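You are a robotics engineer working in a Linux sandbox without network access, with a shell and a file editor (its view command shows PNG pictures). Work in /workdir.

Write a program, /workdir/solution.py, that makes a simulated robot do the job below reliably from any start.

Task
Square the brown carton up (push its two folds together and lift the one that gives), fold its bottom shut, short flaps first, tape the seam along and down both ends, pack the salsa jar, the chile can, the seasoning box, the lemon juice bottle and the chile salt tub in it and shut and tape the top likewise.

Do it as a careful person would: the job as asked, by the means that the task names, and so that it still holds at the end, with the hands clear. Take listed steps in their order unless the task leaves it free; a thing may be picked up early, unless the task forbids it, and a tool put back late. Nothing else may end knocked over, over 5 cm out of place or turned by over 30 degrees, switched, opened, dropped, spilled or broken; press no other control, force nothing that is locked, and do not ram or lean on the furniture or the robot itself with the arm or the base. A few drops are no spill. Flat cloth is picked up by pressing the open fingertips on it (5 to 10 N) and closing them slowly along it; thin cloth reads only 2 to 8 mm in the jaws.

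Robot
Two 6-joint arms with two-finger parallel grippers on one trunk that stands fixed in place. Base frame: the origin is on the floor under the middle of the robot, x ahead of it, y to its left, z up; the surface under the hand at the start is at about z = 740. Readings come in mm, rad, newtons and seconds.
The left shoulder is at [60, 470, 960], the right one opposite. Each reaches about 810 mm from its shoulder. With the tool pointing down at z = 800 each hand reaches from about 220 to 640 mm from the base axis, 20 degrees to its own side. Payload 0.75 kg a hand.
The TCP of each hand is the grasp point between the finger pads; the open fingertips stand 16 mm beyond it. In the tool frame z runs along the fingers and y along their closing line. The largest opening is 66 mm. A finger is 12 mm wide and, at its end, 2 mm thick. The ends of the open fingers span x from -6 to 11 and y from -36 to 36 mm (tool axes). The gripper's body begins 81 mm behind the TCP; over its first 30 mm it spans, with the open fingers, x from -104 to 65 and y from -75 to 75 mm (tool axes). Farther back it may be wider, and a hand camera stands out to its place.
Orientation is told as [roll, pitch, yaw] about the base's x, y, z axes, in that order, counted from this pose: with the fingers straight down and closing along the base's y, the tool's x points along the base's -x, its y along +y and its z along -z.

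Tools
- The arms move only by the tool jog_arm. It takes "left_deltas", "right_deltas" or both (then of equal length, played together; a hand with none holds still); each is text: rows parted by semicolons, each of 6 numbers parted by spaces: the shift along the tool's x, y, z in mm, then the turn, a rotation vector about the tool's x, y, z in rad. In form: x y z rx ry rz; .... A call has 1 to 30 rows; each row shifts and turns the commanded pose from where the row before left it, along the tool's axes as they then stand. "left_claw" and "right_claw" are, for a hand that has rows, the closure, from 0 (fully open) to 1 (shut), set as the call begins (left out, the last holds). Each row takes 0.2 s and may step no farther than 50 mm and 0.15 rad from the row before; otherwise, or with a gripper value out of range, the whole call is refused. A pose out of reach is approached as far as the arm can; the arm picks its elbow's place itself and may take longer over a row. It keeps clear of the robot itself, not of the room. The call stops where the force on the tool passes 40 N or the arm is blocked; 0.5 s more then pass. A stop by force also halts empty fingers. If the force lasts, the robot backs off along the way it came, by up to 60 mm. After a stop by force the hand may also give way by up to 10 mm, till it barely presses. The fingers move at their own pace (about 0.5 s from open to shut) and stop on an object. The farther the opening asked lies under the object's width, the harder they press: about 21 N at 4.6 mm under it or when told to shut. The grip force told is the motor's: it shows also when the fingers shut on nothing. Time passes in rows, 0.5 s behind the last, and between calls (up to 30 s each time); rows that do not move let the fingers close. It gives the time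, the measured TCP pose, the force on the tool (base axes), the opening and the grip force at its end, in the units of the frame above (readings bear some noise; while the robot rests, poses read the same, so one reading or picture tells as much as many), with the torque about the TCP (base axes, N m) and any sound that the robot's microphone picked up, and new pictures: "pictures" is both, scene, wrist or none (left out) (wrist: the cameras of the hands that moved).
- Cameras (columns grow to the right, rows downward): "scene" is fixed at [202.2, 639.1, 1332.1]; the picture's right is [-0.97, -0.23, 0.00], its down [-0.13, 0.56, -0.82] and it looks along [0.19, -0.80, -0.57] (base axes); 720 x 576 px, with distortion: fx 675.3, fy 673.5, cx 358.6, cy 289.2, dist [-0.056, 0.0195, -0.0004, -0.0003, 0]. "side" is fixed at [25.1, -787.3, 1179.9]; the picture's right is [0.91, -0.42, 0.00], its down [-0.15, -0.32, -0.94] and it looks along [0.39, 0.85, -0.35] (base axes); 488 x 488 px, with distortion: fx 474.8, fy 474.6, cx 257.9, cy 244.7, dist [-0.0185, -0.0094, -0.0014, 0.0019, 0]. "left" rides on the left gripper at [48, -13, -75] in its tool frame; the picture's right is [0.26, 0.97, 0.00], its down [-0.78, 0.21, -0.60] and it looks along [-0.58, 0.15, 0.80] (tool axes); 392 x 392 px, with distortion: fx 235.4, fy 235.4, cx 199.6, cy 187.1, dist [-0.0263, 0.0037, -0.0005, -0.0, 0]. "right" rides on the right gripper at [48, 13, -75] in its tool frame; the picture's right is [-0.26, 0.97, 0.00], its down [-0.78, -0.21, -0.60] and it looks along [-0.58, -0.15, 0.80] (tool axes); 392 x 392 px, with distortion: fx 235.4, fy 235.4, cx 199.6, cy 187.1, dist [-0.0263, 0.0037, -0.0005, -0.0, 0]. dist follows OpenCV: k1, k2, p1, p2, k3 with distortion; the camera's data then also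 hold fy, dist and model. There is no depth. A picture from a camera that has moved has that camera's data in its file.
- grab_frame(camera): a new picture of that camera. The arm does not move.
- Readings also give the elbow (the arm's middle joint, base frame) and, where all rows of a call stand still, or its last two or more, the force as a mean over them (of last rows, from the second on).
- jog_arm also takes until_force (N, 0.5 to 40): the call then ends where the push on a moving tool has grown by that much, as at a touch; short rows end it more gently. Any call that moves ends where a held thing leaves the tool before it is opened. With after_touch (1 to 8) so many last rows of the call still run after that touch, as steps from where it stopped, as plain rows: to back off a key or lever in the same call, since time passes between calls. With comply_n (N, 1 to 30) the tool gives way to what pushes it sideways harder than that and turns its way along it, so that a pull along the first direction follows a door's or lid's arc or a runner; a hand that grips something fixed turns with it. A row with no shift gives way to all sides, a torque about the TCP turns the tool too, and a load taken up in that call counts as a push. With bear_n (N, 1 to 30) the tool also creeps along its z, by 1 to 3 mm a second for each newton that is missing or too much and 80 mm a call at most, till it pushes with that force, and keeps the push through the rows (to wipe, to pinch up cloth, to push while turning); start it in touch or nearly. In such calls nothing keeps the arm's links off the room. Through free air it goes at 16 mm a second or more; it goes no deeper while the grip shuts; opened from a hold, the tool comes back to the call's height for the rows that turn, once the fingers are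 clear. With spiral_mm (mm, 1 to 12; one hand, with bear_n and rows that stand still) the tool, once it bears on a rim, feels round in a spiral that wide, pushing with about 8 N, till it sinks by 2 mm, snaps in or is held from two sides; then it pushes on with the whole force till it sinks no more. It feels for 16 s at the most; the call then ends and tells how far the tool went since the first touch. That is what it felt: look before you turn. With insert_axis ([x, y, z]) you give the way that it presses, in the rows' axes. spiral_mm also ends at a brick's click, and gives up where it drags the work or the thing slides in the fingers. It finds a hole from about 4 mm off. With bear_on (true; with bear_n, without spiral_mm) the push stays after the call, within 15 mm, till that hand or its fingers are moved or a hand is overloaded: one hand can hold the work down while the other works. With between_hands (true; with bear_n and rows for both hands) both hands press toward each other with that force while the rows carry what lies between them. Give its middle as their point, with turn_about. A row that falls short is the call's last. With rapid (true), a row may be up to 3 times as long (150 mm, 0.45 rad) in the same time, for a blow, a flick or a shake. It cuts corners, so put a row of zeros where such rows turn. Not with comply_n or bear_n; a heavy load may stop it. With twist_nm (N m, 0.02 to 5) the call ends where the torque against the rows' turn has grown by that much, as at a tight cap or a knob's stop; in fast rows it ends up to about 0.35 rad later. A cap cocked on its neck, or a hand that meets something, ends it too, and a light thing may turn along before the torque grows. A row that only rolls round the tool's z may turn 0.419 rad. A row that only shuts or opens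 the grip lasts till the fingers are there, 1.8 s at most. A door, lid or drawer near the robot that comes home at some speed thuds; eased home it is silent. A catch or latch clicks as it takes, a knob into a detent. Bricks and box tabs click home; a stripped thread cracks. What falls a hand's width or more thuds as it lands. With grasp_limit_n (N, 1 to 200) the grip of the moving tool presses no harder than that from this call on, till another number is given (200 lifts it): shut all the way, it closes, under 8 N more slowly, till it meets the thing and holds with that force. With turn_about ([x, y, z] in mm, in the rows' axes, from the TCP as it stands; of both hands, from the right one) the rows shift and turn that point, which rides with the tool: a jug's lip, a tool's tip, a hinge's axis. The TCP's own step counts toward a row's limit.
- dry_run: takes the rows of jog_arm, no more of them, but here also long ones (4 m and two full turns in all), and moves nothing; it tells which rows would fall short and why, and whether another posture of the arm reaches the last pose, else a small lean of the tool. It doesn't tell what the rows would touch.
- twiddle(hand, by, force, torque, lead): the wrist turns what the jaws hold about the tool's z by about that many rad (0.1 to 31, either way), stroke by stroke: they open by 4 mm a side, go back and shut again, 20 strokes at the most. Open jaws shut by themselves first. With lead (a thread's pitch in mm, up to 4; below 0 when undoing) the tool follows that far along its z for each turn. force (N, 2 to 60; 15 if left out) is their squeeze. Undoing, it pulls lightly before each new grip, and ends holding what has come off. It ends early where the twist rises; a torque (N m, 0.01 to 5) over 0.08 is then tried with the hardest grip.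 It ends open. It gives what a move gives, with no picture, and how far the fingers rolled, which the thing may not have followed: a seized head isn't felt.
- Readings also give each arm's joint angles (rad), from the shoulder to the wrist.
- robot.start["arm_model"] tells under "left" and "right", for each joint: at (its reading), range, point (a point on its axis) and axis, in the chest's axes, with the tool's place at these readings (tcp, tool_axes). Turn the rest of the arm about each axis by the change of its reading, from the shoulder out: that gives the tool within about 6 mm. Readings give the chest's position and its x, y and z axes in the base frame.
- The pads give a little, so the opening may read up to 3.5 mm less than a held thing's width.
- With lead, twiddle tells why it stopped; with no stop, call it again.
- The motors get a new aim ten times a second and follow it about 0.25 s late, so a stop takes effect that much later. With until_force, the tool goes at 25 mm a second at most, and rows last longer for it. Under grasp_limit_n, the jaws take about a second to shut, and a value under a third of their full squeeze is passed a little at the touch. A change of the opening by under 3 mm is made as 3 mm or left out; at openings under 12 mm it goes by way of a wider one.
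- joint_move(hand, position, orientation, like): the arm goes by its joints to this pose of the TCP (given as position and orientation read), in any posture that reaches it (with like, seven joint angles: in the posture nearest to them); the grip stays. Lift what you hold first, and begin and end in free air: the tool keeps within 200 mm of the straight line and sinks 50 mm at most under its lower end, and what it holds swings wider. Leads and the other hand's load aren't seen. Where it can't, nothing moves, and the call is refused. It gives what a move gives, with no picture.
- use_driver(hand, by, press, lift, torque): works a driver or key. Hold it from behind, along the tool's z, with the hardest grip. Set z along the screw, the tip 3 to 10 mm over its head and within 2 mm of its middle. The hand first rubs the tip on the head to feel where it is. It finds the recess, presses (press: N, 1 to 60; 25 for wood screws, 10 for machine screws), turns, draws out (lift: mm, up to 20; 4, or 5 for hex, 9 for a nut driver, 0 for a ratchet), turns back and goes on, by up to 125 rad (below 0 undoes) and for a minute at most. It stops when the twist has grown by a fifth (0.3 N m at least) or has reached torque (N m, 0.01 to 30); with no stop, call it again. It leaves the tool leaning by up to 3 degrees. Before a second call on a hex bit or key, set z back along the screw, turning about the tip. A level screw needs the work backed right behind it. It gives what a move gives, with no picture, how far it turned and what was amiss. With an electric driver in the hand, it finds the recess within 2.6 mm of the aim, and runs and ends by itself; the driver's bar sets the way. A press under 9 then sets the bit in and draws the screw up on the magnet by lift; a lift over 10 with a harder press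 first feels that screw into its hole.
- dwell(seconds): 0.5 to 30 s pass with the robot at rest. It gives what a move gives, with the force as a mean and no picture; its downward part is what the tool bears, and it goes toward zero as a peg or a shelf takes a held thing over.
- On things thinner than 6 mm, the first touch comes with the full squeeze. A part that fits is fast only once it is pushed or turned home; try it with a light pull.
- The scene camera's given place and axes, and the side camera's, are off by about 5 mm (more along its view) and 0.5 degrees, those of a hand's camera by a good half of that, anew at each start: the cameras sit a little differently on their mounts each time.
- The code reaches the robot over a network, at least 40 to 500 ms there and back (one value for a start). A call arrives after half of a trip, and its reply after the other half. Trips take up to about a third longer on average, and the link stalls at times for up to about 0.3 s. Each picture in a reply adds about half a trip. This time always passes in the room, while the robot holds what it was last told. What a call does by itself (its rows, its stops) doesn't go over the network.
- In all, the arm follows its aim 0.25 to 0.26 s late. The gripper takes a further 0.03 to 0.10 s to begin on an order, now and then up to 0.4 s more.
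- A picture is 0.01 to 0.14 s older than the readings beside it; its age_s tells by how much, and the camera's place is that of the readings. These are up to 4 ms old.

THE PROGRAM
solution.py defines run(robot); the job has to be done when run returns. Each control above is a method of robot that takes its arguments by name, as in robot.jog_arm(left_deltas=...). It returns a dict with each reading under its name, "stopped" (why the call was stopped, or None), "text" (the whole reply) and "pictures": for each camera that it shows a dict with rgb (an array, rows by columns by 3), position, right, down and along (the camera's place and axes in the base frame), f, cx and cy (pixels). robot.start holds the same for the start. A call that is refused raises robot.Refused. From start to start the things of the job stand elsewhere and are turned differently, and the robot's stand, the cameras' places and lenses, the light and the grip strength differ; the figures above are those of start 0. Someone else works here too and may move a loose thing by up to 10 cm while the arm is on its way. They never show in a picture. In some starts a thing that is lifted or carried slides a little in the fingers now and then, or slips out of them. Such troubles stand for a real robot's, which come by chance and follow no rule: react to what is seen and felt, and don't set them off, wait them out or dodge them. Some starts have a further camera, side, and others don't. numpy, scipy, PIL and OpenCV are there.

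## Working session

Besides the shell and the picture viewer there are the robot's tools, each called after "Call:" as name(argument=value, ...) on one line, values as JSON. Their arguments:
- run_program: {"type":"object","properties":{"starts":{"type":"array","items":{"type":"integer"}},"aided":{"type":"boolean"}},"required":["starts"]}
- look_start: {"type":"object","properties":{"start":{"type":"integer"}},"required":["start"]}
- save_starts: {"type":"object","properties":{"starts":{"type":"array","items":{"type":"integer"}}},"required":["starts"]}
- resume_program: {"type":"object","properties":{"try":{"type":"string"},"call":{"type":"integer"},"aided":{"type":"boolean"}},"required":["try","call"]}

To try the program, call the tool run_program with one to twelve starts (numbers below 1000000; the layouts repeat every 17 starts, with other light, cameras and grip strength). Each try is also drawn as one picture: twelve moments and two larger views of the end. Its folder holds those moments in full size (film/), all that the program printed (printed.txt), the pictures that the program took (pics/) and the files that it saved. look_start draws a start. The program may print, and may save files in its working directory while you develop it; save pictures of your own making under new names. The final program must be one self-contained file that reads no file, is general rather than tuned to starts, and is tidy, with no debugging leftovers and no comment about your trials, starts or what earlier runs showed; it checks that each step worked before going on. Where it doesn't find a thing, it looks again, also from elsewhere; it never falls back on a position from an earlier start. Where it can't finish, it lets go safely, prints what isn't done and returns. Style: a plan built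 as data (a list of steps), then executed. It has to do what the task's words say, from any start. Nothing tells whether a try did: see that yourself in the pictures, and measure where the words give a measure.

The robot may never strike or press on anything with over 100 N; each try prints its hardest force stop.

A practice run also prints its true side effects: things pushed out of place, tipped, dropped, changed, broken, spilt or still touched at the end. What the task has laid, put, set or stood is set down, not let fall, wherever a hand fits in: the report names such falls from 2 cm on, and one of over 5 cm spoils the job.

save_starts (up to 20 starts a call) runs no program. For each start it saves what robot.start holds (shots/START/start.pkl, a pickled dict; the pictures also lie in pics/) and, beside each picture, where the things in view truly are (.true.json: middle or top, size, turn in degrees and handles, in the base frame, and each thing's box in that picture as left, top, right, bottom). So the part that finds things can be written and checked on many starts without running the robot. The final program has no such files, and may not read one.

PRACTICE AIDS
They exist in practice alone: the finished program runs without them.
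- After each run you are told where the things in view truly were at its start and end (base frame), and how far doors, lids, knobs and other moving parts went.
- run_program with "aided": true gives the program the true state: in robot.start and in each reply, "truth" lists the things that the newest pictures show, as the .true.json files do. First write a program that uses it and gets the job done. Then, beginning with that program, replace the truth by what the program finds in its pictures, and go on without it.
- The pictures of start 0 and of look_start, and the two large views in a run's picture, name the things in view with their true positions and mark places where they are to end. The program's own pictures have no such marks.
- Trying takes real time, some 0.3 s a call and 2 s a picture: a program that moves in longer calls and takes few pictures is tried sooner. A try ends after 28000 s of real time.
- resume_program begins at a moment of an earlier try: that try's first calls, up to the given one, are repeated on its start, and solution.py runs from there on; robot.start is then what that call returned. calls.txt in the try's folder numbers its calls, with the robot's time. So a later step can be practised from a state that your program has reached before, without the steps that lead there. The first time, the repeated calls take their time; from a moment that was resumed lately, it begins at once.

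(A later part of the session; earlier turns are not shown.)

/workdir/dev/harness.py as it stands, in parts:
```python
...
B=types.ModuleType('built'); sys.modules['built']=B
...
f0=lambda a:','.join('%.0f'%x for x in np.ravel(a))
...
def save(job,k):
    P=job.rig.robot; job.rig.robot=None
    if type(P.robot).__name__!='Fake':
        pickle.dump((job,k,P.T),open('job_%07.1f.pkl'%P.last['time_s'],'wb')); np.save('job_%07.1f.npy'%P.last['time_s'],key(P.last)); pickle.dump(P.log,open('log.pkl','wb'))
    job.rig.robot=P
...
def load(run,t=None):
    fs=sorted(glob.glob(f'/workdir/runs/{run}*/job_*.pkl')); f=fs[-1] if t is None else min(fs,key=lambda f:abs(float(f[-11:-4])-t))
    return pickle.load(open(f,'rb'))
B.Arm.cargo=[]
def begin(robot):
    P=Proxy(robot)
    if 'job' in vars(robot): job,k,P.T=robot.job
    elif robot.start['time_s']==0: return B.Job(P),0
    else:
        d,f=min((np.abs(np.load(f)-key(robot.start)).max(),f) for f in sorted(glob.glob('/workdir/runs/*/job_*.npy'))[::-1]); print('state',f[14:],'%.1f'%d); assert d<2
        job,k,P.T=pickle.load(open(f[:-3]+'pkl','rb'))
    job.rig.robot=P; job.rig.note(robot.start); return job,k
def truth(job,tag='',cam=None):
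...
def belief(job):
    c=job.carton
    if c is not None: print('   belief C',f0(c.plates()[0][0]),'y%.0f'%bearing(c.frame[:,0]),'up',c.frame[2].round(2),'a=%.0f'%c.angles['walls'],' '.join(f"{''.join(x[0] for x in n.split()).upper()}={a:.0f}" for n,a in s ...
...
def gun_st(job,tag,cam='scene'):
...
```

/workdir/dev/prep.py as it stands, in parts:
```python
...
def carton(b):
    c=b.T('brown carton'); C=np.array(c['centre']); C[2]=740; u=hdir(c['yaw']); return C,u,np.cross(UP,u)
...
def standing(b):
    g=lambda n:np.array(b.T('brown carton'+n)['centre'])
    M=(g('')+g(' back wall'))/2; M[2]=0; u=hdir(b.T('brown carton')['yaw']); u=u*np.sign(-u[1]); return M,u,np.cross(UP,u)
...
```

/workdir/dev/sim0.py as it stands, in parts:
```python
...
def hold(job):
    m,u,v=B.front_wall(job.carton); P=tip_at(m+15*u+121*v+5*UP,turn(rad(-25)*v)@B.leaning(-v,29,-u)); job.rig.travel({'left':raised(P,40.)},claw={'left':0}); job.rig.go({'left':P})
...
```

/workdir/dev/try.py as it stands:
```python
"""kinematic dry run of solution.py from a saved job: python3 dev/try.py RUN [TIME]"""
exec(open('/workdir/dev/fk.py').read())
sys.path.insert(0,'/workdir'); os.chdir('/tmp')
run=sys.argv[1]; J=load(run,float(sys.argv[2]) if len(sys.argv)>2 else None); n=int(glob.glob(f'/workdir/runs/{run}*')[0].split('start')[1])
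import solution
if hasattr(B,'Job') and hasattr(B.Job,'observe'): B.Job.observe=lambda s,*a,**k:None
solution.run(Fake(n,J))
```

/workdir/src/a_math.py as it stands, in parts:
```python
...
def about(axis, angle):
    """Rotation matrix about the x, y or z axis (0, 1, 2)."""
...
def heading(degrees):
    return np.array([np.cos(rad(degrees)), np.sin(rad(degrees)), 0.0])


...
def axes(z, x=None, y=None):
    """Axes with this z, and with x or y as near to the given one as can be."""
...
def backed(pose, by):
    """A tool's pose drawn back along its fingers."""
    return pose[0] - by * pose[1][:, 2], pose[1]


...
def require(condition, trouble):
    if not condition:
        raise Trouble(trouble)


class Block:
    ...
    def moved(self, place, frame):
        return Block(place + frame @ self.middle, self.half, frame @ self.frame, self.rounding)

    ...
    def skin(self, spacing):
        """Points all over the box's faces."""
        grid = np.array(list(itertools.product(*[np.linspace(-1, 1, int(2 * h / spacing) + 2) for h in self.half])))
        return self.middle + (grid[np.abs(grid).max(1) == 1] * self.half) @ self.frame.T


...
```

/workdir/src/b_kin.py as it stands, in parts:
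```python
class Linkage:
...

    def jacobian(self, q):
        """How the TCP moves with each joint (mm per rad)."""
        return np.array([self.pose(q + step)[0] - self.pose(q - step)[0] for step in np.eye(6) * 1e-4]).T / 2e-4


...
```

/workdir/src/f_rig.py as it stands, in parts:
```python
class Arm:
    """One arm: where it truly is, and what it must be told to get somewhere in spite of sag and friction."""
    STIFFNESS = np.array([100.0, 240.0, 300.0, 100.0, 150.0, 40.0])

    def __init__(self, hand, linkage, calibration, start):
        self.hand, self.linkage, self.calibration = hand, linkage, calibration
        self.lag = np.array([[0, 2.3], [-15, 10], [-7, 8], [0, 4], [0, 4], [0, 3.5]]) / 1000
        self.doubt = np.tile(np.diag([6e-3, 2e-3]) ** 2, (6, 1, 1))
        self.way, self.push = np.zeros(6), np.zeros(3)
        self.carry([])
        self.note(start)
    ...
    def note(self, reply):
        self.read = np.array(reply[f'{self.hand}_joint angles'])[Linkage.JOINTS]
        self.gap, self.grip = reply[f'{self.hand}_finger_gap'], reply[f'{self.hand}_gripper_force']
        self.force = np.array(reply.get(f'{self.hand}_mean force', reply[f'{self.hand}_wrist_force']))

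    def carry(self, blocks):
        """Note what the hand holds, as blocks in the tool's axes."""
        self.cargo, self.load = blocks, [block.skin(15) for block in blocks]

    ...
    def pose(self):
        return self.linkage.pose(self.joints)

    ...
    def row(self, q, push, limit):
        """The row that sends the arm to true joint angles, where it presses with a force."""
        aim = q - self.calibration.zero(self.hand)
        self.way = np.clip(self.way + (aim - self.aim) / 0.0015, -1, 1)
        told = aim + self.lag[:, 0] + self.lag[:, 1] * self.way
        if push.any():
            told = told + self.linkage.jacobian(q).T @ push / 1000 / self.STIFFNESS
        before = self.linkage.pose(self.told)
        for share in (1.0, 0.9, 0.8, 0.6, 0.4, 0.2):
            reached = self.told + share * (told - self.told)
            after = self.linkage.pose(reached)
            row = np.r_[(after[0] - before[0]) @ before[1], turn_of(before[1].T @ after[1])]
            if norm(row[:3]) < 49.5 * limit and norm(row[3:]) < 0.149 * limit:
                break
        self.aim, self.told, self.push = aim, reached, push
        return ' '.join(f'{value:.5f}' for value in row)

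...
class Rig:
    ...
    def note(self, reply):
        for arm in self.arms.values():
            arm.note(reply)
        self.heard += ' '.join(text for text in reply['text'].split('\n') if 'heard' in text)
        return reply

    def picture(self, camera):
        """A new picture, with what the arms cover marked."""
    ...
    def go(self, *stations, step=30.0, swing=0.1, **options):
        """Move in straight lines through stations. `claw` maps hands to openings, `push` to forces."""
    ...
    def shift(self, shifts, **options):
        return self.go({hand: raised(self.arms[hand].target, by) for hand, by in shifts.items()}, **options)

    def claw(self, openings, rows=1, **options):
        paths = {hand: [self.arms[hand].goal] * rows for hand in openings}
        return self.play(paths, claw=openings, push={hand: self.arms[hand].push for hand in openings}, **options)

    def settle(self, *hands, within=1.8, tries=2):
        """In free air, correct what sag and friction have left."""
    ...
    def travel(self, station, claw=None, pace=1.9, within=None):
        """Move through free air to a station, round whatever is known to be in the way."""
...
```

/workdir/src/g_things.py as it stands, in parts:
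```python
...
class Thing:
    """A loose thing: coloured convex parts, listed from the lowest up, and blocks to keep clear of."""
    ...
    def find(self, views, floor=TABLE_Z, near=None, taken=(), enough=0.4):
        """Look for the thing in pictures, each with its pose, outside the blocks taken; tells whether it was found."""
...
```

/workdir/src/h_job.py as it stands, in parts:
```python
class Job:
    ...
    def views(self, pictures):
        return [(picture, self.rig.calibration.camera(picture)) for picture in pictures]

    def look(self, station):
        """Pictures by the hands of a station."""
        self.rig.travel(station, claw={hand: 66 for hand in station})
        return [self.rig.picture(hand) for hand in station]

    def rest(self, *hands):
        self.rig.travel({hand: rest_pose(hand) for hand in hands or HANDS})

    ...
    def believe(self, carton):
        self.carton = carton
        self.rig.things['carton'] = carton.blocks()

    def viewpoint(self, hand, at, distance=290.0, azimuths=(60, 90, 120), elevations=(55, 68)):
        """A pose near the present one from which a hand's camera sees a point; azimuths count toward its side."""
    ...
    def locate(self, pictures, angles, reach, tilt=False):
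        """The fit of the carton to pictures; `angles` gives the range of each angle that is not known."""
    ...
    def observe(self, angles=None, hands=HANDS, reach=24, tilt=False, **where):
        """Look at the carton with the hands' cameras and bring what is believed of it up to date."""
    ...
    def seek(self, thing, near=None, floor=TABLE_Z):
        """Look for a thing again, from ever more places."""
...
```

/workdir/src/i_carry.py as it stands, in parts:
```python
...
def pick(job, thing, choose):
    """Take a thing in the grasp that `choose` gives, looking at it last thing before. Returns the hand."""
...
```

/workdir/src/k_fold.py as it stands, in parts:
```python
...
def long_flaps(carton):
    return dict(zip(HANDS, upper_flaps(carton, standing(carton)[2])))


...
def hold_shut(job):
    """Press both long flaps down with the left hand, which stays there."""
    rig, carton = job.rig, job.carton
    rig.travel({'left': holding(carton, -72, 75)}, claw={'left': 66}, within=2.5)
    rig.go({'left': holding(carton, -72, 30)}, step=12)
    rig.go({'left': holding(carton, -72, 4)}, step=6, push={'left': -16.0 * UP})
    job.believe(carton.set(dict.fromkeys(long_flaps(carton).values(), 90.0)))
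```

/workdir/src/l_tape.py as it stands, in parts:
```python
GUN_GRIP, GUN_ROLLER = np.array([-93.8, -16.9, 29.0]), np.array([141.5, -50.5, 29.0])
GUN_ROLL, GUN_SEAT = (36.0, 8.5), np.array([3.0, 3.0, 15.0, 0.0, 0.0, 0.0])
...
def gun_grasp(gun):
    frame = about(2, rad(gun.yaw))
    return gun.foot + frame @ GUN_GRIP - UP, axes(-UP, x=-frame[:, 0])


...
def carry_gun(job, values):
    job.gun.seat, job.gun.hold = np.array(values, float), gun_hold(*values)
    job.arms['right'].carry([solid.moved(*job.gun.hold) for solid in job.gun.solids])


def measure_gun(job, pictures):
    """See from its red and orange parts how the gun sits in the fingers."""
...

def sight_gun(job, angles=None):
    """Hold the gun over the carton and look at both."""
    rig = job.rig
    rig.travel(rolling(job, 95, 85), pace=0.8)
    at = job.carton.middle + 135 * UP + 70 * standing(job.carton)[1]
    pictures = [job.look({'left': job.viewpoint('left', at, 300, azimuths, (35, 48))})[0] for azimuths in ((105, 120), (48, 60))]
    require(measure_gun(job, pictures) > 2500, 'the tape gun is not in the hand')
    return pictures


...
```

```bash
cd /workdir && cat src/g_things.py src/i_carry.py src/j_square.py
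```

```text
def lathe(*rings, at=(0.0, 0.0)):
    """Points on rings, each given by its radius and height."""
    return np.array([[*at, z] + radius * heading(angle) for radius, z in rings for angle in range(0, 360, 15)])


class Thing:
    """A loose thing: coloured convex parts, listed from the lowest up, and blocks to keep clear of."""

    def __init__(self, name, parts, solids, grip, period=0, mark=0):
        self.name, self.parts, self.solids, self.grip, self.period, self.mark = name, parts, solids, grip, period, mark
        self.height = max(solid.middle[2] + solid.half[2] for solid in solids)
        self.foot, self.yaw = None, 0.0

    def blocks(self, foot=None, yaw=None):
        foot, frame = self.foot if foot is None else foot, about(2, rad(self.yaw if yaw is None else yaw))
        return [solid.moved(foot, frame) for solid in self.solids]

    def match(self, views, foot, yaw, reach, step):
        """The best place within reach of a guess, how well the colours fit there (up to 1) and how much was seen."""
        offsets = np.arange(-reach, reach + 0.01, step)
        shifts = np.stack(np.meshgrid(offsets, offsets, [0.0], indexing='ij'), -1)[:, :, 0]
        parts = [foot + points @ about(2, rad(yaw)).T for _, points in self.parts]
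        middle, total, seen = np.vstack(parts).mean(0), np.zeros(shifts.shape[:2]), 0.0
        for picture, pose, evidence in views:
            pixels, depth = picture.project(np.vstack(parts), pose)
            if depth.min() < 70 or not picture.shows(pixels, depth, 0).any():
                continue
            moves = picture.project(middle + shifts, pose)[0] - picture.project(middle, pose)[0]
            pad = int(min(np.abs(moves).max(), 150)) + 2
            low = np.maximum(np.floor(pixels.min(0)).astype(int) - 1, -pad)
            size = np.minimum(np.ceil(pixels.max(0)).astype(int) + 2, picture.size + pad) - low
            labels = np.zeros(size[::-1] * 2, np.uint8)
            for k, points in enumerate(parts):
                outline = np.rint(((picture.project(points, pose)[0] - low) * 2 + 0.5) * 16).astype(np.int32)
                cv2.fillConvexPoly(labels, cv2.convexHull(outline), k + 1, shift=4)
            weight, fits = depth.mean() / picture.focal[0], 0
            for k, colour in ((k, colour) for k, (colour, _) in enumerate(self.parts) if colour):
                mask = cv2.resize((labels == k + 1).astype(np.float32), None, fx=0.5, fy=0.5, interpolation=cv2.INTER_AREA)
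                fits = fits + cv2.matchTemplate(cut(evidence[colour], low - pad, size + 2 * pad), mask, cv2.TM_CCORR)
                seen += weight * (mask * cut(evidence['open'], low, size)).sum()
            total += weight * picture.sample(fits, moves + pad)
        best = np.unravel_index(total.argmax(), total.shape)
        return foot + shifts[best], total[best] / (seen + 250), seen

    def refine(self, views, foot, yaw, swing):
        """Place, yaw and score near a guess."""
        for reach, step, turns in ((30, 2.0, np.arange(-swing, swing + 1, 15)), (8, 1.0, (-8, -4, 0, 4, 8)), (3, 0.5, (-2, -1, 0, 1, 2))):
            found = [(*self.match(views, foot, yaw + by, reach, step), yaw + by) for by in (turns if self.period else [0])]
            foot, score, _, yaw = max(found, key=lambda one: one[1])
            if score < 0.15:
                break
        return foot, yaw, score

    def guesses(self, views, floor):
        """Places where the colour of the marking part shows."""
        (colour, points), places = self.parts[self.mark], []
        middle = (points.min(0) + points.max(0)) / 2
        for picture, pose, evidence in views:
            mask = cv2.morphologyEx((evidence[colour] > 0.5).astype(np.uint8), cv2.MORPH_CLOSE, np.ones((5, 5), np.uint8))
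            _, _, stats, centres = cv2.connectedComponentsWithStats(mask)
            for area, centre in zip(stats[1:, 4], centres[1:]):
                ray = picture.rays(centre, pose)[0]
                distance = (floor + middle[2] - pose[0][2]) / min(ray[2], -0.1)
                place, area = pose[0] + ray * distance - middle, area * (distance / picture.focal[0]) ** 2
                if 200 < area < 14000 and -100 < place[0] < 740 and abs(place[1]) < 480:
                    places.append(level(place) + floor * UP)
        places.sort(key=lambda place: -sum(norm(place - other) < 25 for other in places))
        return [place for k, place in enumerate(places) if all(norm(place - other) > 18 for other in places[:k])][:16]

    def find(self, views, floor=TABLE_Z, near=None, taken=(), enough=0.4):
        """Look for the thing in pictures, each with its pose, outside the blocks taken; tells whether it was found."""
        colours = {colour for colour, _ in self.parts if colour}
        views = [(picture, pose, {'open': np.float32(picture.blind == 0), **{colour: picture.evidence(colour) for colour in colours}})
                 for picture, pose in views]
        found = [] if near is None else [self.refine(views, near, self.yaw, 0)]
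        if not found or found[0][2] < enough + 0.15:
            found += [self.refine(views, place, 0.0, min(self.period / 2, 45 if self.period == 360 else 90))
                      for place in self.guesses(views, floor) if near is None or norm(place - near) < 150]
        found = [one for one in found if all(block.distance(one[0] + 20 * UP) > 8 for block in taken)]
        foot, yaw, self.score = max(found, key=lambda one: one[2], default=(None, 0, 0))
        if self.score > enough:
            self.foot, self.yaw = foot, yaw
        return self.score > enough


def cut(image, low, size):
    """A window of an image, with zeros beyond its borders."""
    return cv2.warpAffine(image, np.float32([[1, 0, -low[0]], [0, 1, -low[1]]]), (int(size[0]), int(size[1])), flags=cv2.INTER_NEAREST)


def can(radius, height, at=(0.0, 0.0)):
    return Block((*at, height / 2), (radius, radius, height / 2), rounding=radius)


def groceries():
    box = Block((0, 0, 39), (38, 17, 39))
    return [
        Thing('salsa jar', [('red', lathe((26, 1), (28, 6), (28, 56), (25, 66))), ('yellow', lathe((25.5, 66), (25.5, 76)))], [can(28, 76)], 56),
        Thing('chile can', [('green', lathe((27, 1), (27, 59))), ('grey', lathe((27, 59), (27, 60)))], [can(27, 60)], 54),
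        Thing('seasoning box', [('blue', box.corners())], [box], 34, 180),
        Thing('lemon juice bottle', [('yellow', lathe((20, 0), (21, 4), (21, 55), (10, 68))), ('green', lathe((9.5, 68), (9.5, 84)))], [can(21, 84)], 42),
        Thing('chile salt tub', [('orange', lathe((20.5, 0), (20.5, 67))), ('black', lathe((21.5, 67), (21.5, 82)))], [can(21.5, 82)], 43)]


def tape_gun():
    """The tape gun lying on its side; its x runs from the handle to the roller."""
    handle = Block((-89, -17, 29), (64, 10, 15))
    roll = (36.0, 8.5)
    parts = [('red', handle.corners()), (None, lathe((54, 5), (54, 53), at=roll)), ('red', lathe((38, 53), (38, 54), at=roll))]
    return Thing('tape gun', parts, [handle, can(54, 58, roll), Block((115, -35, 28), (40, 30, 28))], 20, 360, 2)
def grasps(thing, leans, tilt=0):
    """Poses that take an upright thing from above. A lean above 0 has the camera low; a tilt has one finger low."""
    depth = 36.0 if thing.parts[-1][0] == 'green' else 18.0
    closings = (thing.yaw + 90, thing.yaw - 90) if thing.period else range(0, 360, 20)
    return [(thing.foot + (thing.height - depth) * UP,
             axes(mix(-UP, -heading(closing + 90), lean), y=heading(closing)) @ about(0, rad(tilt)))
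            for closing in closings for lean in leans]


def best_grasp(job, thing, hands, leans):
    """The hand and pose that take a thing with the most room around, and that room."""
    rig, found = job.rig, []
    for tilts in ((0,), (-9, 9), (-15, 15)):
        for hand, pose in itertools.product([] if found else hands, [pose for tilt in tilts for pose in grasps(thing, leans, tilt)]):
            if rig.posture(hand, pose, 0.15) is not None:
                room = rig.workable(hand, [backed(pose, 75), pose, raised(pose, 60)], but=(thing.name, 'table', 'carton'), room=0.12)
                cost = 1.5 * rig.effort(hand, pose) + 20 * (1 + pose[1][2, 2]) + 4 * (SIDE[hand] * thing.foot[1] > 0)
                found += [] if room is None else [(min(room, 16) - cost, room, hand, pose)]
    require(found, f'the {thing.name} is out of reach')
    _, room, hand, pose = max(found, key=lambda one: one[0])
    return hand, pose, room


def pick(job, thing, choose):
    """Take a thing in the grasp that `choose` gives, looking at it last thing before. Returns the hand."""
    rig = job.rig
    for attempt in range(5):
        hand, pose = choose()
        arm, before, yaw = job.arms[hand], thing.foot, thing.yaw
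        if norm(job.arms[OTHER[hand]].pose[0] - pose[0]) < 300:
            job.rest(OTHER[hand])
        if not thing.find(job.views(job.look({hand: backed(pose, 75)})), before[2], near=before):
            job.seek(thing, before, before[2])
            continue
        job.note(thing)
        swing = wrap(thing.yaw - yaw, 180)
        if norm(thing.foot - before) > 12 or abs(swing) > 12:
            continue
        pose = pose[0] + thing.foot - before, about(2, rad(swing)) @ pose[1]
        rig.go({hand: backed(pose, 48)})
        rig.settle(hand, within=1.5)
        rig.go({hand: pose}, step=14)
        rig.claw({hand: 0}, rows=2)
        if abs(arm.gap - thing.grip + 2) < 7:
            place, frame = arm.pose
            frame = axes(cross(frame[:, 0], cross(UP, frame[:, 0]) * np.sign(frame[:, 1] @ cross(UP, frame[:, 0]))), x=frame[:, 0])
            thing.hold = (thing.foot - place) @ frame, frame.T @ about(2, rad(thing.yaw))
            arm.carry([solid.moved(*thing.hold) for solid in thing.solids])
            del rig.things[thing.name]
            return hand
        rig.go({hand: pose}, {hand: pose}, {hand: backed(pose, 90)}, claw={hand: 66})
    raise Trouble(f'the {thing.name} could not be taken')


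def carried_to(thing, foot, yaw):
    """The tool's pose that stands a held thing upright at a place."""
    frame = about(2, rad(yaw)) @ thing.hold[1].T
    return foot - frame @ thing.hold[0], frame


def holds(job, hand, thing):
    """Whether a hand still has a thing; if not, it is looked for where it fell."""
    arm = job.arms[hand]
    if arm.gap > thing.grip - 14:
        return True
    arm.carry([])
    job.rig.shift({hand: 40.0}, claw={hand: 66})
    under = level(arm.pose[0]) + TABLE_Z * UP
    job.seek(thing, under, LEDGE_Z)
    return False


def put(job, hand, thing, foot, yaw, gap=66.0):
    """Set a held thing down from just above its place, and leave it."""
    rig, pose = job.rig, carried_to(thing, foot, yaw)
    rig.go({hand: raised(pose, 14.0)}, step=22)
    rig.go({hand: pose}, step=5, push={hand: -2.0 * UP})
    rig.go({hand: pose}, claw={hand: gap})
    thing.foot, thing.yaw = foot, yaw
    job.arms[hand].carry([])
    rig.go({hand: backed(pose, 70)}, step=25)
    job.note(thing)


def parking_place(job, hand, thing):
    """A free place on the ledge beside the robot, and the yaw that a held thing is to have there."""
    rig, found = job.rig, []
    others = [other.foot for other in job.groceries.values() if other is not thing]
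    for x, y, swing in itertools.product((105, 15, -75), range(190, 331, 35), range(-180, 180, 30)):
        foot = np.array([x, -SIDE[hand] * y, LEDGE_Z])
        pose = carried_to(thing, foot, thing.yaw + swing)
        if all(norm(level(foot - other)) > 88 for other in others) and rig.posture(hand, pose, 0.2) is not None:
            found.append((rig.effort(hand, pose) + abs(x - 105) / 200, foot, thing.yaw + swing, pose))
    for _, foot, yaw, pose in sorted(found, key=lambda one: one[0]):
        if (rig.workable(hand, [raised(pose, 30.0), pose, backed(pose, 70)], but=('ledge',), room=0.15) or 0) > 12:
            return foot, yaw
    raise Trouble(f'there is no room to put the {thing.name} aside')


def work_space(job):
    """Blocks that the carton and the hands will pass through."""
    start, end = job.carton, flat_carton(job.site + 70 * heading(-90), -90)
    sweep = [Block(start.middle + (end.middle - start.middle) * k, (190, 140, 50),
                   about(2, rad(-90 + (1 - k) * wrap(bearing(start.frame[:, 0]) + 90)))) for k in np.linspace(0, 1, 5)]
    return sweep + [Block(job.site + [0, -60, 0], (140, 280, 100)), Block(job.site + [160, 0, 0], (85, 95, 100))]


def clear_table(job):
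    """Put the groceries that stand in the way on the ledge."""
    rig, space = job.rig, work_space(job)
    for attempt in range(9):
        in_way = [thing for thing in job.groceries.values() if thing.foot[2] == TABLE_Z
                  and min(block.distance(part.skin(12)).min() for block in space for part in thing.blocks()) < 0]
        if not in_way:
            return
        leans = (-48, -40, -32, -22, -11, 0, 11, 22, 35, 48)
        options = {thing: best_grasp(job, thing, HANDS, leans) for thing in in_way}
        thing = max(options, key=lambda one: min(options[one][2], 14) - one.foot[0] / 200)
        hand = pick(job, thing, lambda: best_grasp(job, thing, HANDS, leans)[:2])
        rig.shift({hand: 30.0}, step=12)
        if holds(job, hand, thing):
            foot, yaw = parking_place(job, hand, thing)
            rig.travel({hand: raised(carried_to(thing, foot, yaw), 30.0)}, pace=0.85)
            if holds(job, hand, thing):
                put(job, hand, thing, foot, yaw)
    raise Trouble('the table could not be cleared')
def front_wall(carton):
    """The middle of the lying carton's lowest wall, on the table, and the ways to its right fold and its far flaps."""
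    along = unit(level(carton.frame[:, 0]))
    return level(carton.plates()[0][0]) + TABLE_Z * UP, along, cross(UP, along)


def leaning(toward, lean, x):
    """Tool axes whose fingers point down and so many degrees toward a side."""
    return axes(mix(-UP, toward, lean), x=x)


def pressing(middle, along, height):
    """Both hands' shut fingertips on the flat carton, where it lies on the table."""
    return {hand: tip_at(middle + at * along + height * UP, leaning(-SIDE[hand] * along, 25, -cross(UP, along)))
            for hand, at in (('left', -70), ('right', 90))}


def straighten(job):
    """Slide the flat carton, under two fingertips, to where both hands can work on it."""
    rig = job.rig
    for attempt in range(4):
        job.observe(reach=12)
        middle, along, _ = front_wall(job.carton)
        swing = wrap(-90 - bearing(along))
        if abs(middle[0] - job.site[0] - 3) < 9 + attempt and abs(middle[1] - job.site[1]) < 18 and abs(swing) < 4 + attempt:
            return
        rig.travel(pressing(middle, along, 40), claw=dict.fromkeys(HANDS, 0))
        down = dict.fromkeys(HANDS, -7.0 * UP)
        rig.go(pressing(middle, along, 10), step=10, push=down)
        grip = {hand: job.arms[hand].tip() for hand in HANDS}
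        way = [pressing(middle + (job.site - middle) * k, heading(bearing(along) + swing * k), 10) for k in (0.33, 0.67, 1)]
        rig.go(*way, step=14, swing=0.07, push=down)
        tips = {hand: job.arms[hand].tip() for hand in HANDS}
        rig.go({hand: raised(job.arms[hand].pose, 2.0) for hand in HANDS})
        rig.shift(dict.fromkeys(HANDS, 50.0))
        turned = wrap(bearing(tips['right'] - tips['left']) - bearing(grip['right'] - grip['left']))
        centre = sum(tips.values()) / 2 + about(2, rad(turned)) @ (job.carton.middle - sum(grip.values()) / 2)
        job.believe(flat_carton(centre, bearing(along) + turned))
    raise Trouble('the flat carton could not be slid into place')


def hold_lower_flap(job):
    """Press the left fingertips on the narrow strip by which the lower far flap sticks out under the upper one."""
    rig, arm = job.rig, job.arms['left']
    middle, along, far = front_wall(job.carton)
    frame = turn(rad(-25) * far) @ leaning(-far, 29, -along)
    edge = -2.0 * np.sign(frame[:, 1] @ far)

    def probe(out):
        """Where the fingertips come down, as a distance from the wall's middle and a height."""
        point = middle + 12 * along + out * far
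        rig.go({'left': tip_at(point + 22 * UP, frame, edge)}, step=10)
        rig.go({'left': tip_at(point + 5 * UP, frame, edge)}, step=5, push={'left': -5.0 * UP})
        return (arm.tip(edge) - middle) @ far, arm.tip(edge)[2]

    rig.travel({'left': tip_at(middle + 12 * along + 106 * far + 45 * UP, frame, edge)}, claw={'left': 0})
    (inside, top), outside, aim = probe(110), 135.0, 121.5
    astray = np.clip(inside - 110, -3, 3)
    for attempt in range(9):
        out, height = probe(aim - astray)
        astray += 0.7 * (out - aim)
        if 4 < top - height < 10:
            rig.go({'left': arm.pose}, step=2, push={'left': -15.0 * UP})
            return
        inside, outside = (max(inside, out), outside) if top - height <= 4 else (inside, min(outside, out))
        aim = np.clip((inside + outside) / 2, min(outside - 3, 121.5), max(inside + 3, 121.5))
    raise Trouble('the lower flap could not be held')


def lifting(crease, along, angle, radius, height=4.0):
    """The right hand's lower finger at the right wall's outer fold, as the wall stands at an angle."""
    point = crease + height * UP + radius * mix(along, UP, angle)
    return {'right': tip_at(point, leaning(-along, 25, -cross(UP, along)), -34)}


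def start_fold(job):
    """Hold the flat carton down and lift its right fold until it keeps a gap."""
    rig = job.rig
    for attempt in range(4):
        middle, along, far = front_wall(job.carton)
        crease = middle + 105 * along + 35 * far
        rig.travel(lifting(crease, along, 0, 154, 40), claw={'right': 66})
        hold_lower_flap(job)
        rig.go(lifting(crease, along, 0, 154, 6), step=15)
        rig.settle('right')
        rig.go(lifting(crease, along, 0, 148, 2), lifting(crease, along, 0, 127, 2), step=5)
        rig.go(*[lifting(crease, along, angle, 122) for angle in (8, 16, 26, 36, 44)], step=6)
        rig.go(lifting(crease, along, 30, 136), lifting(crease, along, 12, 140), lifting(crease, along, 12, 170), step=10)
        rig.shift({'left': 30 * far + 50 * UP, 'right': 60 * UP})
        job.believe(job.carton.set({'walls': 12.0}))
        job.observe({'walls': (2, 32)})
        if job.carton.angles['walls'] > 7.5:
            return
    raise Trouble('the carton could not be started')


def pushing(crease, along, angle):
    """The right hand's shut fingers against the right wall, just under its outer fold, as it stands at an angle."""
    point = crease + SHORT * mix(along, UP, angle) - 6 * along - (9 + angle / 10) * UP
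    return {'right': tip_at(point, leaning(-along, 22, -cross(UP, along)))}


def between_folds(job, contact, gap):
    """Set the left fingertips down as a stop for the left fold, and bring the right hand to the right one.

    Returns where the right wall's lower crease lies once the carton has slid to the stop.
    """
    rig, (middle, along, _) = job.rig, front_wall(job.carton)
    stop = tip_at(middle - 120 * along + 5 * UP, leaning(along, 42, -along))
    ready = raised(contact(middle + 105 * along)['right'], 34 * along)
    rig.travel({'left': raised(stop, 45.0), 'right': raised(ready, 8 * along + 30 * UP)}, claw={'left': 66, 'right': gap})
    rig.go({'left': stop, 'right': ready}, step=12, push={'left': -6.0 * UP})
    crease = middle + ((job.arms['left'].tip() - middle) @ along + 215) * along
    rig.go(contact(crease), step=6)
    return crease


def push_folds(job):
    """Push the two folds together, the right one rising, until the walls are square; they spring half way back."""
    rig = job.rig
    for attempt in range(3):
        along, begin = front_wall(job.carton)[1], max(job.carton.angles['walls'], 10.0)
        crease = between_folds(job, lambda crease: pushing(crease, along, begin), 0)
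        rig.go(*[pushing(crease, along, angle) for angle in [*np.arange(begin + 8, 88, 10), 93]], step=10)
        rig.go(*[pushing(crease + 6 * along, along, angle) for angle in (80, 65, 50)], pushing(crease + 50 * along, along, 50), step=14)
        rig.shift({'left': 50 * UP - 20 * along})
        job.believe(job.carton.set({'walls': 46.0}).changed(dict(zip('xy', -6 * along))))
        job.observe({'walls': (4, 70)})
        if job.carton.angles['walls'] > 36:
            return
    raise Trouble('the carton does not open')


def square_up(job):
    """Bend the walls well past square, so that they stay square."""
    rig = job.rig
    for attempt in range(3):
        along, begin = front_wall(job.carton)[1], job.carton.angles['walls']
        crease = between_folds(job, lambda crease: lifting(crease, along, begin, 125), 66)
        rig.go(*[lifting(crease, along, angle, 123) for angle in np.arange(begin + 8, 95, 10)], lifting(crease, along, 100, 122), step=10)
        down = {'right': -10.0 * UP}
        rig.go(lifting(crease, along, 108, 119), step=5, push={'left': -6.0 * UP, **down})
        stop = job.arms['left'].target
        rig.go({'left': raised(stop, 30 * UP - 60 * along)}, {'left': raised(stop, 170 * UP - 130 * along)})
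        rig.go(lifting(crease, along, 120, 112), lifting(crease, along, 136, 107), step=10, push=down)
        rig.go(lifting(crease, along, 120, 114), lifting(crease, along, 90, 122), step=12)
        rig.shift({'right': 70 * along + 20 * UP}, step=20)
        job.believe(job.carton.set({'walls': 79.0}).changed(dict(zip('xy', -6 * along))))
        job.observe({'walls': (40, 100)})
        if job.carton.angles['walls'] > 70:
            return
    raise Trouble('the carton does not stay square')
```

```bash
cd /workdir && ls runs | tail -15; ls runs/087*; cat runs/087*/printed.txt | cut -c1-220
```

```text
074_start7
075_start0
075_start7
076_start7
077_start7
078_start7
079_start7
080_start7
081_start7
082_start7
083_start7
084_start7
085_start7
086_start7
087_start7
a0_4_45.png
a100_-14_100.png
a100_-14_84.png
a100_-24_100.png
a100_-24_84.png
a100_-40_100.png
a108_-14_100.png
a108_-14_68.png
a108_-14_84.png
a128_-14_68.png
a128_4_62.png
a130_-14_100.png
a130_-14_84.png
a95_4_50.png
a98_-14_68.png
a98_-24_68.png
c110_-38_28.png
c110_-40_36.png
c112_-40_45.png
c112_-40_60.png
calls.txt
film
film.png
job_00473.1.npy
job_00473.1.pkl
log.pkl
out.png
pics
printed.txt
s.png
solution.py
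state 084_start7/job_00397.1.npy 1.1
s t=397 bel 0,1,45 true 8,-14,49 n-50 M 310,-44,864 y-91 90 90 d 1,0,1 F -6,-3,-10 g21.7 
   401.3 heard: rip
a0_4_45 t=401 bel -6,-2,10 true -10,-0,12 n-47 M 310,-44,864 y-91 90 90 d -0,-2,-3 F 4,2,6 g21.7 
   407.5 heard: rip, snap, rip
a95_4_50 t=408 bel 91,-0,9 true 88,-0,11 n-51 M 310,-44,864 y-91 90 90 d 1,-2,-3 F 7,2,2 g21.7 
   412.2 heard: rip
a128_4_62 t=412 bel 130,1,-0 true 127,1,1 n-62 M 310,-44,864 y-91 90 90 d -1,1,2 F 1,0,-0 g21.7 
a128_-14_68 t=416 bel 131,1,-18 true 129,2,-19 n-67 M 310,-44,864 y-91 90 90 d -1,1,1 F 0,-0,0 g21.7 
a108_-14_68 t=418 bel 114,5,-21 true 123,6,-36 n-63 M 310,-44,864 y-91 90 90 d -2,4,3 F 9,-7,-5 g22.5 
   420.4 heard: rip
a98_-14_68 t=420 bel 110,8,-24 true 122,10,-46 n-60 M 310,-44,864 y-91 90 90 d -2,9,4 F 8,-10,-5 g23.0 
a98_-24_68 t=423 bel 109,8,-32 true 123,11,-54 n-60 M 310,-44,864 y-91 90 90 d -3,9,3 F -0,-8,1 g23.0 
a130_-14_84 t=428 bel 134,10,-20 true 141,15,-45 n-76 M 309,-44,864 y-91 90 90 d -7,3,1 F -5,5,-1 g23.0 
a108_-14_84 t=430 bel 116,9,-22 true 123,11,-48 n-76 M 309,-44,864 y-91 90 90 d -4,7,4 F 5,-9,-9 g23.0 
a100_-14_84 t=432 bel 114,16,-25 true 122,15,-49 n-76 M 312,-42,864 y-91 90 90 d -6,13,5 F 5,-16,-9 g23.0 
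a100_-24_84 t=434 bel 114,18,-34 true 122,17,-57 n-76 M 312,-42,864 y-91 90 90 d -6,13,4 F 1,-10,2 g23.0 
a130_-14_100 t=439 bel 134,11,-24 true 135,11,-48 n-92 M 312,-42,864 y-91 90 90 d -8,4,4 F -3,3,1 g23.0 
a108_-14_100 t=442 bel 119,18,-24 true 122,15,-47 n-93 M 314,-42,864 y-90 90 90 d -7,12,5 F 3,-14,-14 g23.0 
a100_-14_100 t=444 bel 116,27,-25 true 121,16,-47 n-93 M 319,-40,864 y-89 90 90 d -10,17,5 F 2,-17,-14 g23.0 
a100_-24_100 t=446 bel 116,30,-32 true 121,20,-54 n-93 M 319,-40,864 y-89 90 90 d -13,17,2 F -5,-8,2 g23.0 
a100_-40_100 t=448 bel 116,33,-48 true 122,19,-70 n-93 M 320,-40,864 y-88 90 90 d -14,17,2 F -3,-11,3 g23.0 
c112_-40_60 t=458 bel 115,8,-40 true 135,-2,-61 n-54 M 320,-39,864 y-88 90 90 d -4,3,-1 F 2,-2,-10 g23.0 
c112_-40_45 t=462 bel 113,6,-38 true 133,-8,-56 n-40 M 320,-39,864 y-88 90 90 d -4,2,-1 F 2,-2,-9 g22.8 
c110_-40_36 t=466 bel 109,4,-37 true 132,-9,-52 n-31 M 319,-39,864 y-88 90 90 d -3,1,-3 F -8,-2,-9 g22.8 
c110_-38_28 t=469 bel 108,0,-36 true 134,-13,-50 n-23 M 319,-39,864 y-88 90 90 d 0,1,-1 F -6,-4,-11 g22.8 
   473.1 heard: snap
out t=473 bel 162,0,61 true 182,-16,45 n-34 M 319,-39,864 y-88 90 90 d 0,1,-2 F -6,1,-10 g22.8 
```

```bash
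cd /workdir && python3 - <<'E'
import re
p='src/b_kin.py'; s=open(p).read()
s=s.replace('''    def jacobian(self, q):
        """How the TCP moves with each joint (mm per rad)."""
        return np.array([self.pose(q + step)[0] - self.pose(q - step)[0] for step in np.eye(6) * 1e-4]).T / 2e-4''','''    def jacobian(self, q, point):
        """How a point given in the tool's axes moves with each joint (mm per rad)."""
        places = [place + frame @ point for place, frame in map(self.pose, [q, *(q + np.eye(6) * 1e-5)])]
        return (np.array(places[1:]) - places[0]).T / 1e-5''')
open(p,'w').write(s)
p='src/f_rig.py'; s=open(p).read()
s=s.replace("np.array([100.0, 240.0, 300.0, 100.0, 150.0, 40.0])","np.array([100.0, 240.0, 300.0, 70.0, 125.0, 30.0])")
s=s.replace('''    def carry(self, blocks):
        """Note what the hand holds, as blocks in the tool's axes."""
        self.cargo, self.load = blocks, [block.skin(15) for block in blocks]''','''    def carry(self, blocks, point=(0.0, 0.0, 0.0)):
        """Note what the hand holds, as blocks in the tool's axes, and the point that it presses with."""
        self.cargo, self.load, self.point = blocks, [block.skin(15) for block in blocks], np.array(point)''')
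s=s.replace("self.linkage.jacobian(q).T","self.linkage.jacobian(q, self.point).T")
open(p,'w').write(s)
p='dev/harness.py'; s=open(p).read()
s=s.replace("B.Arm.cargo=[]","B.Arm.cargo=[]; B.Arm.point=np.zeros(3)")
open(p,'w').write(s)
p='src/l_tape.py'; s=open(p).read()
s=s.replace('''    job.arms['right'].carry([solid.moved(*job.gun.hold) for solid in job.gun.solids])''','''    origin, frame = job.gun.hold
    job.arms['right'].carry([solid.moved(origin, frame) for solid in job.gun.solids], origin + frame @ GUN_ROLLER)''')
s=s[:s.index('def sight_gun')]+'''def sight_gun(job, angles):
    """Hold the gun over the carton and look at both."""
    rig = job.rig
    rig.travel(rolling(job, 75, 70, 45), pace=0.8)
    place, frame = job.arms['right'].pose
    at = (job.carton.middle + 55 * UP + 2 * (place + frame @ (job.gun.hold[0] + job.gun.hold[1] @ [*GUN_ROLL, 29]))) / 3
    pictures = [job.look({'left': job.viewpoint('left', at, 330, azimuths, (30, 42))})[0] for azimuths in ((105, 120), (48, 60))]
    score = measure_gun(job, pictures)
    fit = job.locate(pictures, angles, 12)
    print('sight', score, job.gun.seat, fit.score(), fit.counts.sum(), fit.carton.middle - job.carton.middle)
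    require(score > 600, 'the tape gun is not in the hand')
    if fit.score() > 0.42:
        job.believe(fit.carton)


def take_gun(job):
    """Take the lying gun by its handle, raise it about its nose, and let it swing down in line with the fingers."""
    rig, gun = job.rig, job.gun
    pick(job, gun, lambda: ('right', gun_grasp(gun)))
    (place, frame), ahead = job.arms['right'].target, heading(gun.yaw)
    job.arms['right'].carry([])
    rig.go(*[{'right': (place + 246 * (ahead + mix(-ahead, UP, angle)) - angle / 2 * ahead, frame)} for angle in (15, 30, 45, 62)], step=15)
    rig.shift({'right': 85 * UP - 10 * ahead}, step=15)
    rig.claw({'right': 0}, rows=6, grasp_limit_n=13)
    rig.claw({'right': 0}, rows=3, grasp_limit_n=200)
    require(job.arms['right'].gap > 12, 'the tape gun is not in the hand')
    carry_gun(job, GUN_SEAT)


def lay_gun(job):
    """Set the gun's nose on the table where it lay, and let it turn in the fingers till it lies there again."""
    rig, gun = job.rig, job.gun
    foot, yaw = job.gun_home
    grip, nose, flat = GUN_GRIP + [8 - gun.seat[2], 0, 0], np.array([153.0, 0.0, 4.0]), about(2, rad(yaw))

    def laying(slope, lean, height=0.0):
        place = foot + flat @ (nose + about(1, rad(slope)) @ (grip - nose)) + height * UP
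        return {'right': backed((place, axes(mix(-UP, flat[:, 0], lean), y=flat[:, 1])), 8)}

    rig.travel(laying(66, 26, 35), pace=0.8)
    rig.go(laying(66, 26, 8), laying(60, 26), laying(52, 24), step=8)
    rig.go(laying(40, 18), laying(28, 10), laying(16, 3), laying(7, 0), step=16, claw={'right': 0}, grasp_limit_n=15)
    rig.go(laying(0, 0), step=8)
    rig.claw({'right': 66}, grasp_limit_n=200)
    job.arms['right'].carry([])
    gun.foot, gun.yaw = foot, yaw
    rig.shift({'right': 80.0})
    if not gun.find(job.views([rig.picture('right')]), near=foot):
        job.seek(gun, foot)
    job.note(gun)


def rolling(job, at, height, pitch, across=0.0):
    """The tool's pose that has the gun's roller so far along the seam and so high over it, the handle leading."""
    middle, along, far = standing(job.carton)
    frame = axes(far, x=mix(-UP, -along, pitch)) @ job.gun.hold[1].T
    return {'right': (middle + at * along + across * far + (55 + height) * UP - frame @ job.arms['right'].point, frame)}


class Stroke:
    """The gun's roller on its way over the carton; places are along the seam, over the top and across the seam."""
    TOP, WALL = 12.0, 121.0

    def __init__(self, job):
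        self.job, self.rig, self.arm = job, job.rig, job.arms['right']
        middle, along, far = standing(job.carton)
        self.origin, self.ways = middle + 55 * UP, np.array([along, UP, far])
        self.bias, self.last = np.zeros(3), np.zeros(3)

    def where(self):
        place, frame = self.arm.pose
        return self.ways @ (place + frame @ self.arm.point - self.origin)

    def to(self, at, height, pitch, inward=0.0, down=0.0, step=6.0):
        """Roll to a place, pressing with so many newtons; returns by how much the roller misses it."""
        self.last = np.array([at, height, 0.0]) + self.bias
        self.rig.go(rolling(self.job, *self.last[:2], pitch, self.last[2]), step=step, swing=0.07,
                    push={'right': -inward * self.ways[0] - down * UP})
        miss = self.where() - self.last
        self.bias[2] = np.clip(self.bias[2] - 0.6 * self.where()[2], -10, 10)
        return miss

    def press(self, axis, *place, tries=1, **forces):
        """Roll to a place on the top (axis 1) or the wall (axis 0), and learn from it where that face is."""
        for attempt in range(tries):
            miss = self.to(*place, **forces)[axis]
            self.bias[axis] = np.clip(self.bias[axis] + miss, -24, 14)
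            if abs(miss) < 2.5:
                break


def run_tape(job):
    """Lay a strip from the middle of the seam to its right end and down the wall, and cut it on the blade."""
    stroke, top, wall = Stroke(job), Stroke.TOP, Stroke.WALL
    job.rig.go(rolling(job, -6, 34, 40), step=20)
    job.rig.settle('right')
    stroke.press(1, -6, top, 40, down=8, tries=3)
    for at in (20, 55, 98):
        stroke.press(1, at, top, 40, down=8)
    stroke.to(114, top - 1, 43, down=7)
    stroke.to(130, 2, 52, down=2)
    stroke.to(130, -5, 66)
    stroke.press(0, wall, -5, 68, inward=8, tries=2)
    stroke.press(0, wall, -14, 68, inward=8)
    stroke.press(0, wall, -28, 68, inward=8)
    stroke.to(wall, -28, 48, inward=4)
    stroke.to(wall - 3, -28, 30, inward=3)
    job.rig.go(rolling(job, 140, -26, 30), rolling(job, 150, 70, 40), step=12)
'''
open(p,'w').write(s)
E
cat > solution.py <<'E'
import sys; sys.path.insert(0,'/workdir/dev')
from harness import *
def run(robot):
    job,k=begin(robot); rig=job.rig; fake=type(robot).__name__=='Fake'
    if fake:
        globals()['gun_st']=lambda *a:0; B.Thing.find=lambda *a,**k:True; B.measure_gun=lambda *a:999
        B.Job.locate=lambda s,*a:types.SimpleNamespace(score=lambda:1,counts=np.ones(1),carton=s.carton); B.require=lambda c,t:c or print('REQ',t)
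    job.gun_home=job.gun.foot,job.gun.yaw
    n=[0]; to=B.Stroke.to
    def t(s,*a,**k):
        r=to(s,*a,**k); n[0]+=1; gun_st(job,'s%02d'%n[0],'side' if 'side' in rig.fixed_cameras else 'scene'); print('     cmd',f0(s.last),a[2],k); return r
    B.Stroke.to=t
    B.take_gun(job); B.sight_gun(job,dict.fromkeys(B.long_flaps(job.carton).values(),(30,70))); gun_st(job,'g')
    B.hold_shut(job); save(job,12)
    B.run_tape(job)
    rig.shift({'left':70.}); truth(job,'cut','scene')
    job.rest('left')
    B.lay_gun(job); print(job.gun.foot,job.gun.yaw,job.gun_home)
    job.observe(); save(job,13); belief(job); truth(job,'end','scene')
    job.look({'right':job.viewpoint('right',job.carton.middle+40*UP,270,(80,100),(30,42))})
E
timeout 200 python3 dev/try.py 081 354; cat dev/prep.py | sed -n 60,97p | cut -c1-240; python3 -c "
import pickle
print([ (n,list(pickle.load(open(f'/workdir/shots/{n}/start.pkl','rb'))['pictures'])[-1]) for n in range(17)])"
```

```text
    b.enter(h,path,0); b.to(h,*path[1]); b.to(h,*path[2],step=15); b.settle(h,*path[2],tol=3,n=2); st('at',True)
    b.claw(h,1); st('pinched',True)
    for k in(3,4,5): b.to(h,*path[k],step=15,turn=0.08); st(f'p{k}',True)
    b.to(h,*path[6],step=8); st('down',True)
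S={'left':-1,'right':1}
def standing(b):
    g=lambda n:np.array(b.T('brown carton'+n)['centre'])
    M=(g('')+g(' back wall'))/2; M[2]=0; u=hdir(b.T('brown carton')['yaw']); u=u*np.sign(-u[1]); return M,u,np.cross(UP,u)
def brief(b,n,save=False,cam='scene'):
    b.pic(cam,n if save else None); t=b.truth; c=thing(t,'brown carton')
    fl=''.join(f" {''.join(w[0] for w in x['name'].split()[2:4]).upper()}={x['now']:.0f}" for x in sorted(t,key=lambda x:x['name']) if 'flap' in x['name'] and abs(x['now'])>2)
    o=f"{n} {c and [int(v) for v in c['centre']]} y{c and int(c['yaw'])} t{c and c['tilt']} a={wall(t)}{fl} t={b.r['time_s']:.0f}"
    f=lambda a:','.join(str(int(round(x))) for x in a)
    for h in b.mem.get('watch',S): o+=f" |{h[0]} {f(b.pose(h)[0])} d{f(b.cmd[h][0]-b.pose(h)[0])} F{f(b.force(h))} g{b.r[h+'_finger_gap']:.0f}"
    print(o)
def gun_true(b,h='right'):
    g=thing(b.truth,'red tape gun') or b.T('red tape gun'); c=np.array(g['centre']); d=np.array(g['handles'][0])-c
    z=-b.pose(h)[1][:,0]; e=unit(-d); z=unit(z-e*(z@e)); f=np.cross(z,e); a=np.arctan2(16.9,93.8)
    x=e*np.cos(a)-f*np.sin(a); Rg=np.column_stack([x,np.cross(z,x),z]); return c+Rg@ROLLER,Rg
class Taper:
    def __init__(s,b,h='right'):
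        s.b=b; s.h=h; b.pic('scene'); s.M,s.u,s.v=standing(b); s.meas()
    def meas(s):
        r,Rg=gun_true(s.b); p,R=s.b.pose(s.h); s.G=(R.T@(r-p),R.T@Rg)
    def at(s,u,z,n,v=0): return tool_for(s.G,s.M+u*s.u+v*s.v+z*UP,gunR(n,s.u))
    def st(s,n,save=True,side=False):
        b=s.b; b.pic('scene',n if save else None); r,Rg=gun_true(b); M,u,v=standing(b); d=r-M; t=b.truth; c=thing(t,'brown carton')
        fl=''.join(f" {''.join(w[0] for w in x['name'].split()[2:4]).upper()}={x['now']:.0f}" for x in t if 'flap' in x['name'] and abs(x['now'])>5 and ('front' in x['name'] or 'back' in x['name']))
        f=lambda a:','.join(str(int(round(x))) for x in a)
        print(n,'roller',f([d@u,d@v,d[2]]),'n',int(np.degrees(np.arctan2(-Rg[2,1],-Rg[2,0]))),'M',f(M[:2]),c and (c['yaw'],c['tilt']),fl,'d',f(b.cmd[s.h][0]-b.pose(s.h)[0]),'F',f(b.force(s.h)),'g',b.r[s.h+'_finger_gap'],[x['name'] for x in 
        if side: b.pic('side',n+'_s')
    def fix(s,u,z,n,k=2):
        for i in range(k):
            s.b.pic('scene'); r,Rg=gun_true(s.b); s.b.by(s.h,s.M+u*s.u+z*UP-r)
        s.off=s.b.cmd[s.h][0]-s.at(u,z,n)[0]
    def go(s,u,z,n,v=0,**k):
        p,R=s.at(u,z,n,v); r=s.b.to(s.h,p+s.off,R,**k)
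        if 'sound' in r['text'] or 'heard' in r['text']: print('   ',[l for l in r['text'].split('\n') if 'sound' in l or 'heard' in l])
[(0, 'side'), (1, 'side'), (2, 'side'), (3, 'side'), (4, 'side'), (5, 'side'), (6, 'side'), (7, 'side'), (8, 'side'), (9, 'side'), (10, 'side'), (11, 'side'), (12, 'side'), (13, 'side'), (14, 'side'), (15, 'side'), (16, 'side')]Traceback (most recent call last):
  File "/workdir/dev/try.py", line 7, in <module>
    solution.run(Fake(n,J))
    ~~~~~~~~~~~~^^^^^^^^^^^
  File "/workdir/solution.py", line 13, in run
    B.take_gun(job); B.sight_gun(job,dict.fromkeys(B.long_flaps(job.carton).values(),(30,70))); gun_st(job,'g')
    ~~~~~~~~~~^^^^^
  File "/workdir/src/l_tape.py", line 72, in take_gun
    pick(job, gun, lambda: ('right', gun_grasp(gun)))
    ~~~~^^^^^^^^^^^^^^^^^^^^^^^^^^^^^^^^^^^^^^^^^^^^^
  File "/workdir/src/i_carry.py", line 52, in pick
    raise Trouble(f'the {thing.name} could not be taken')
built.Trouble: the tape gun could not be taken
```

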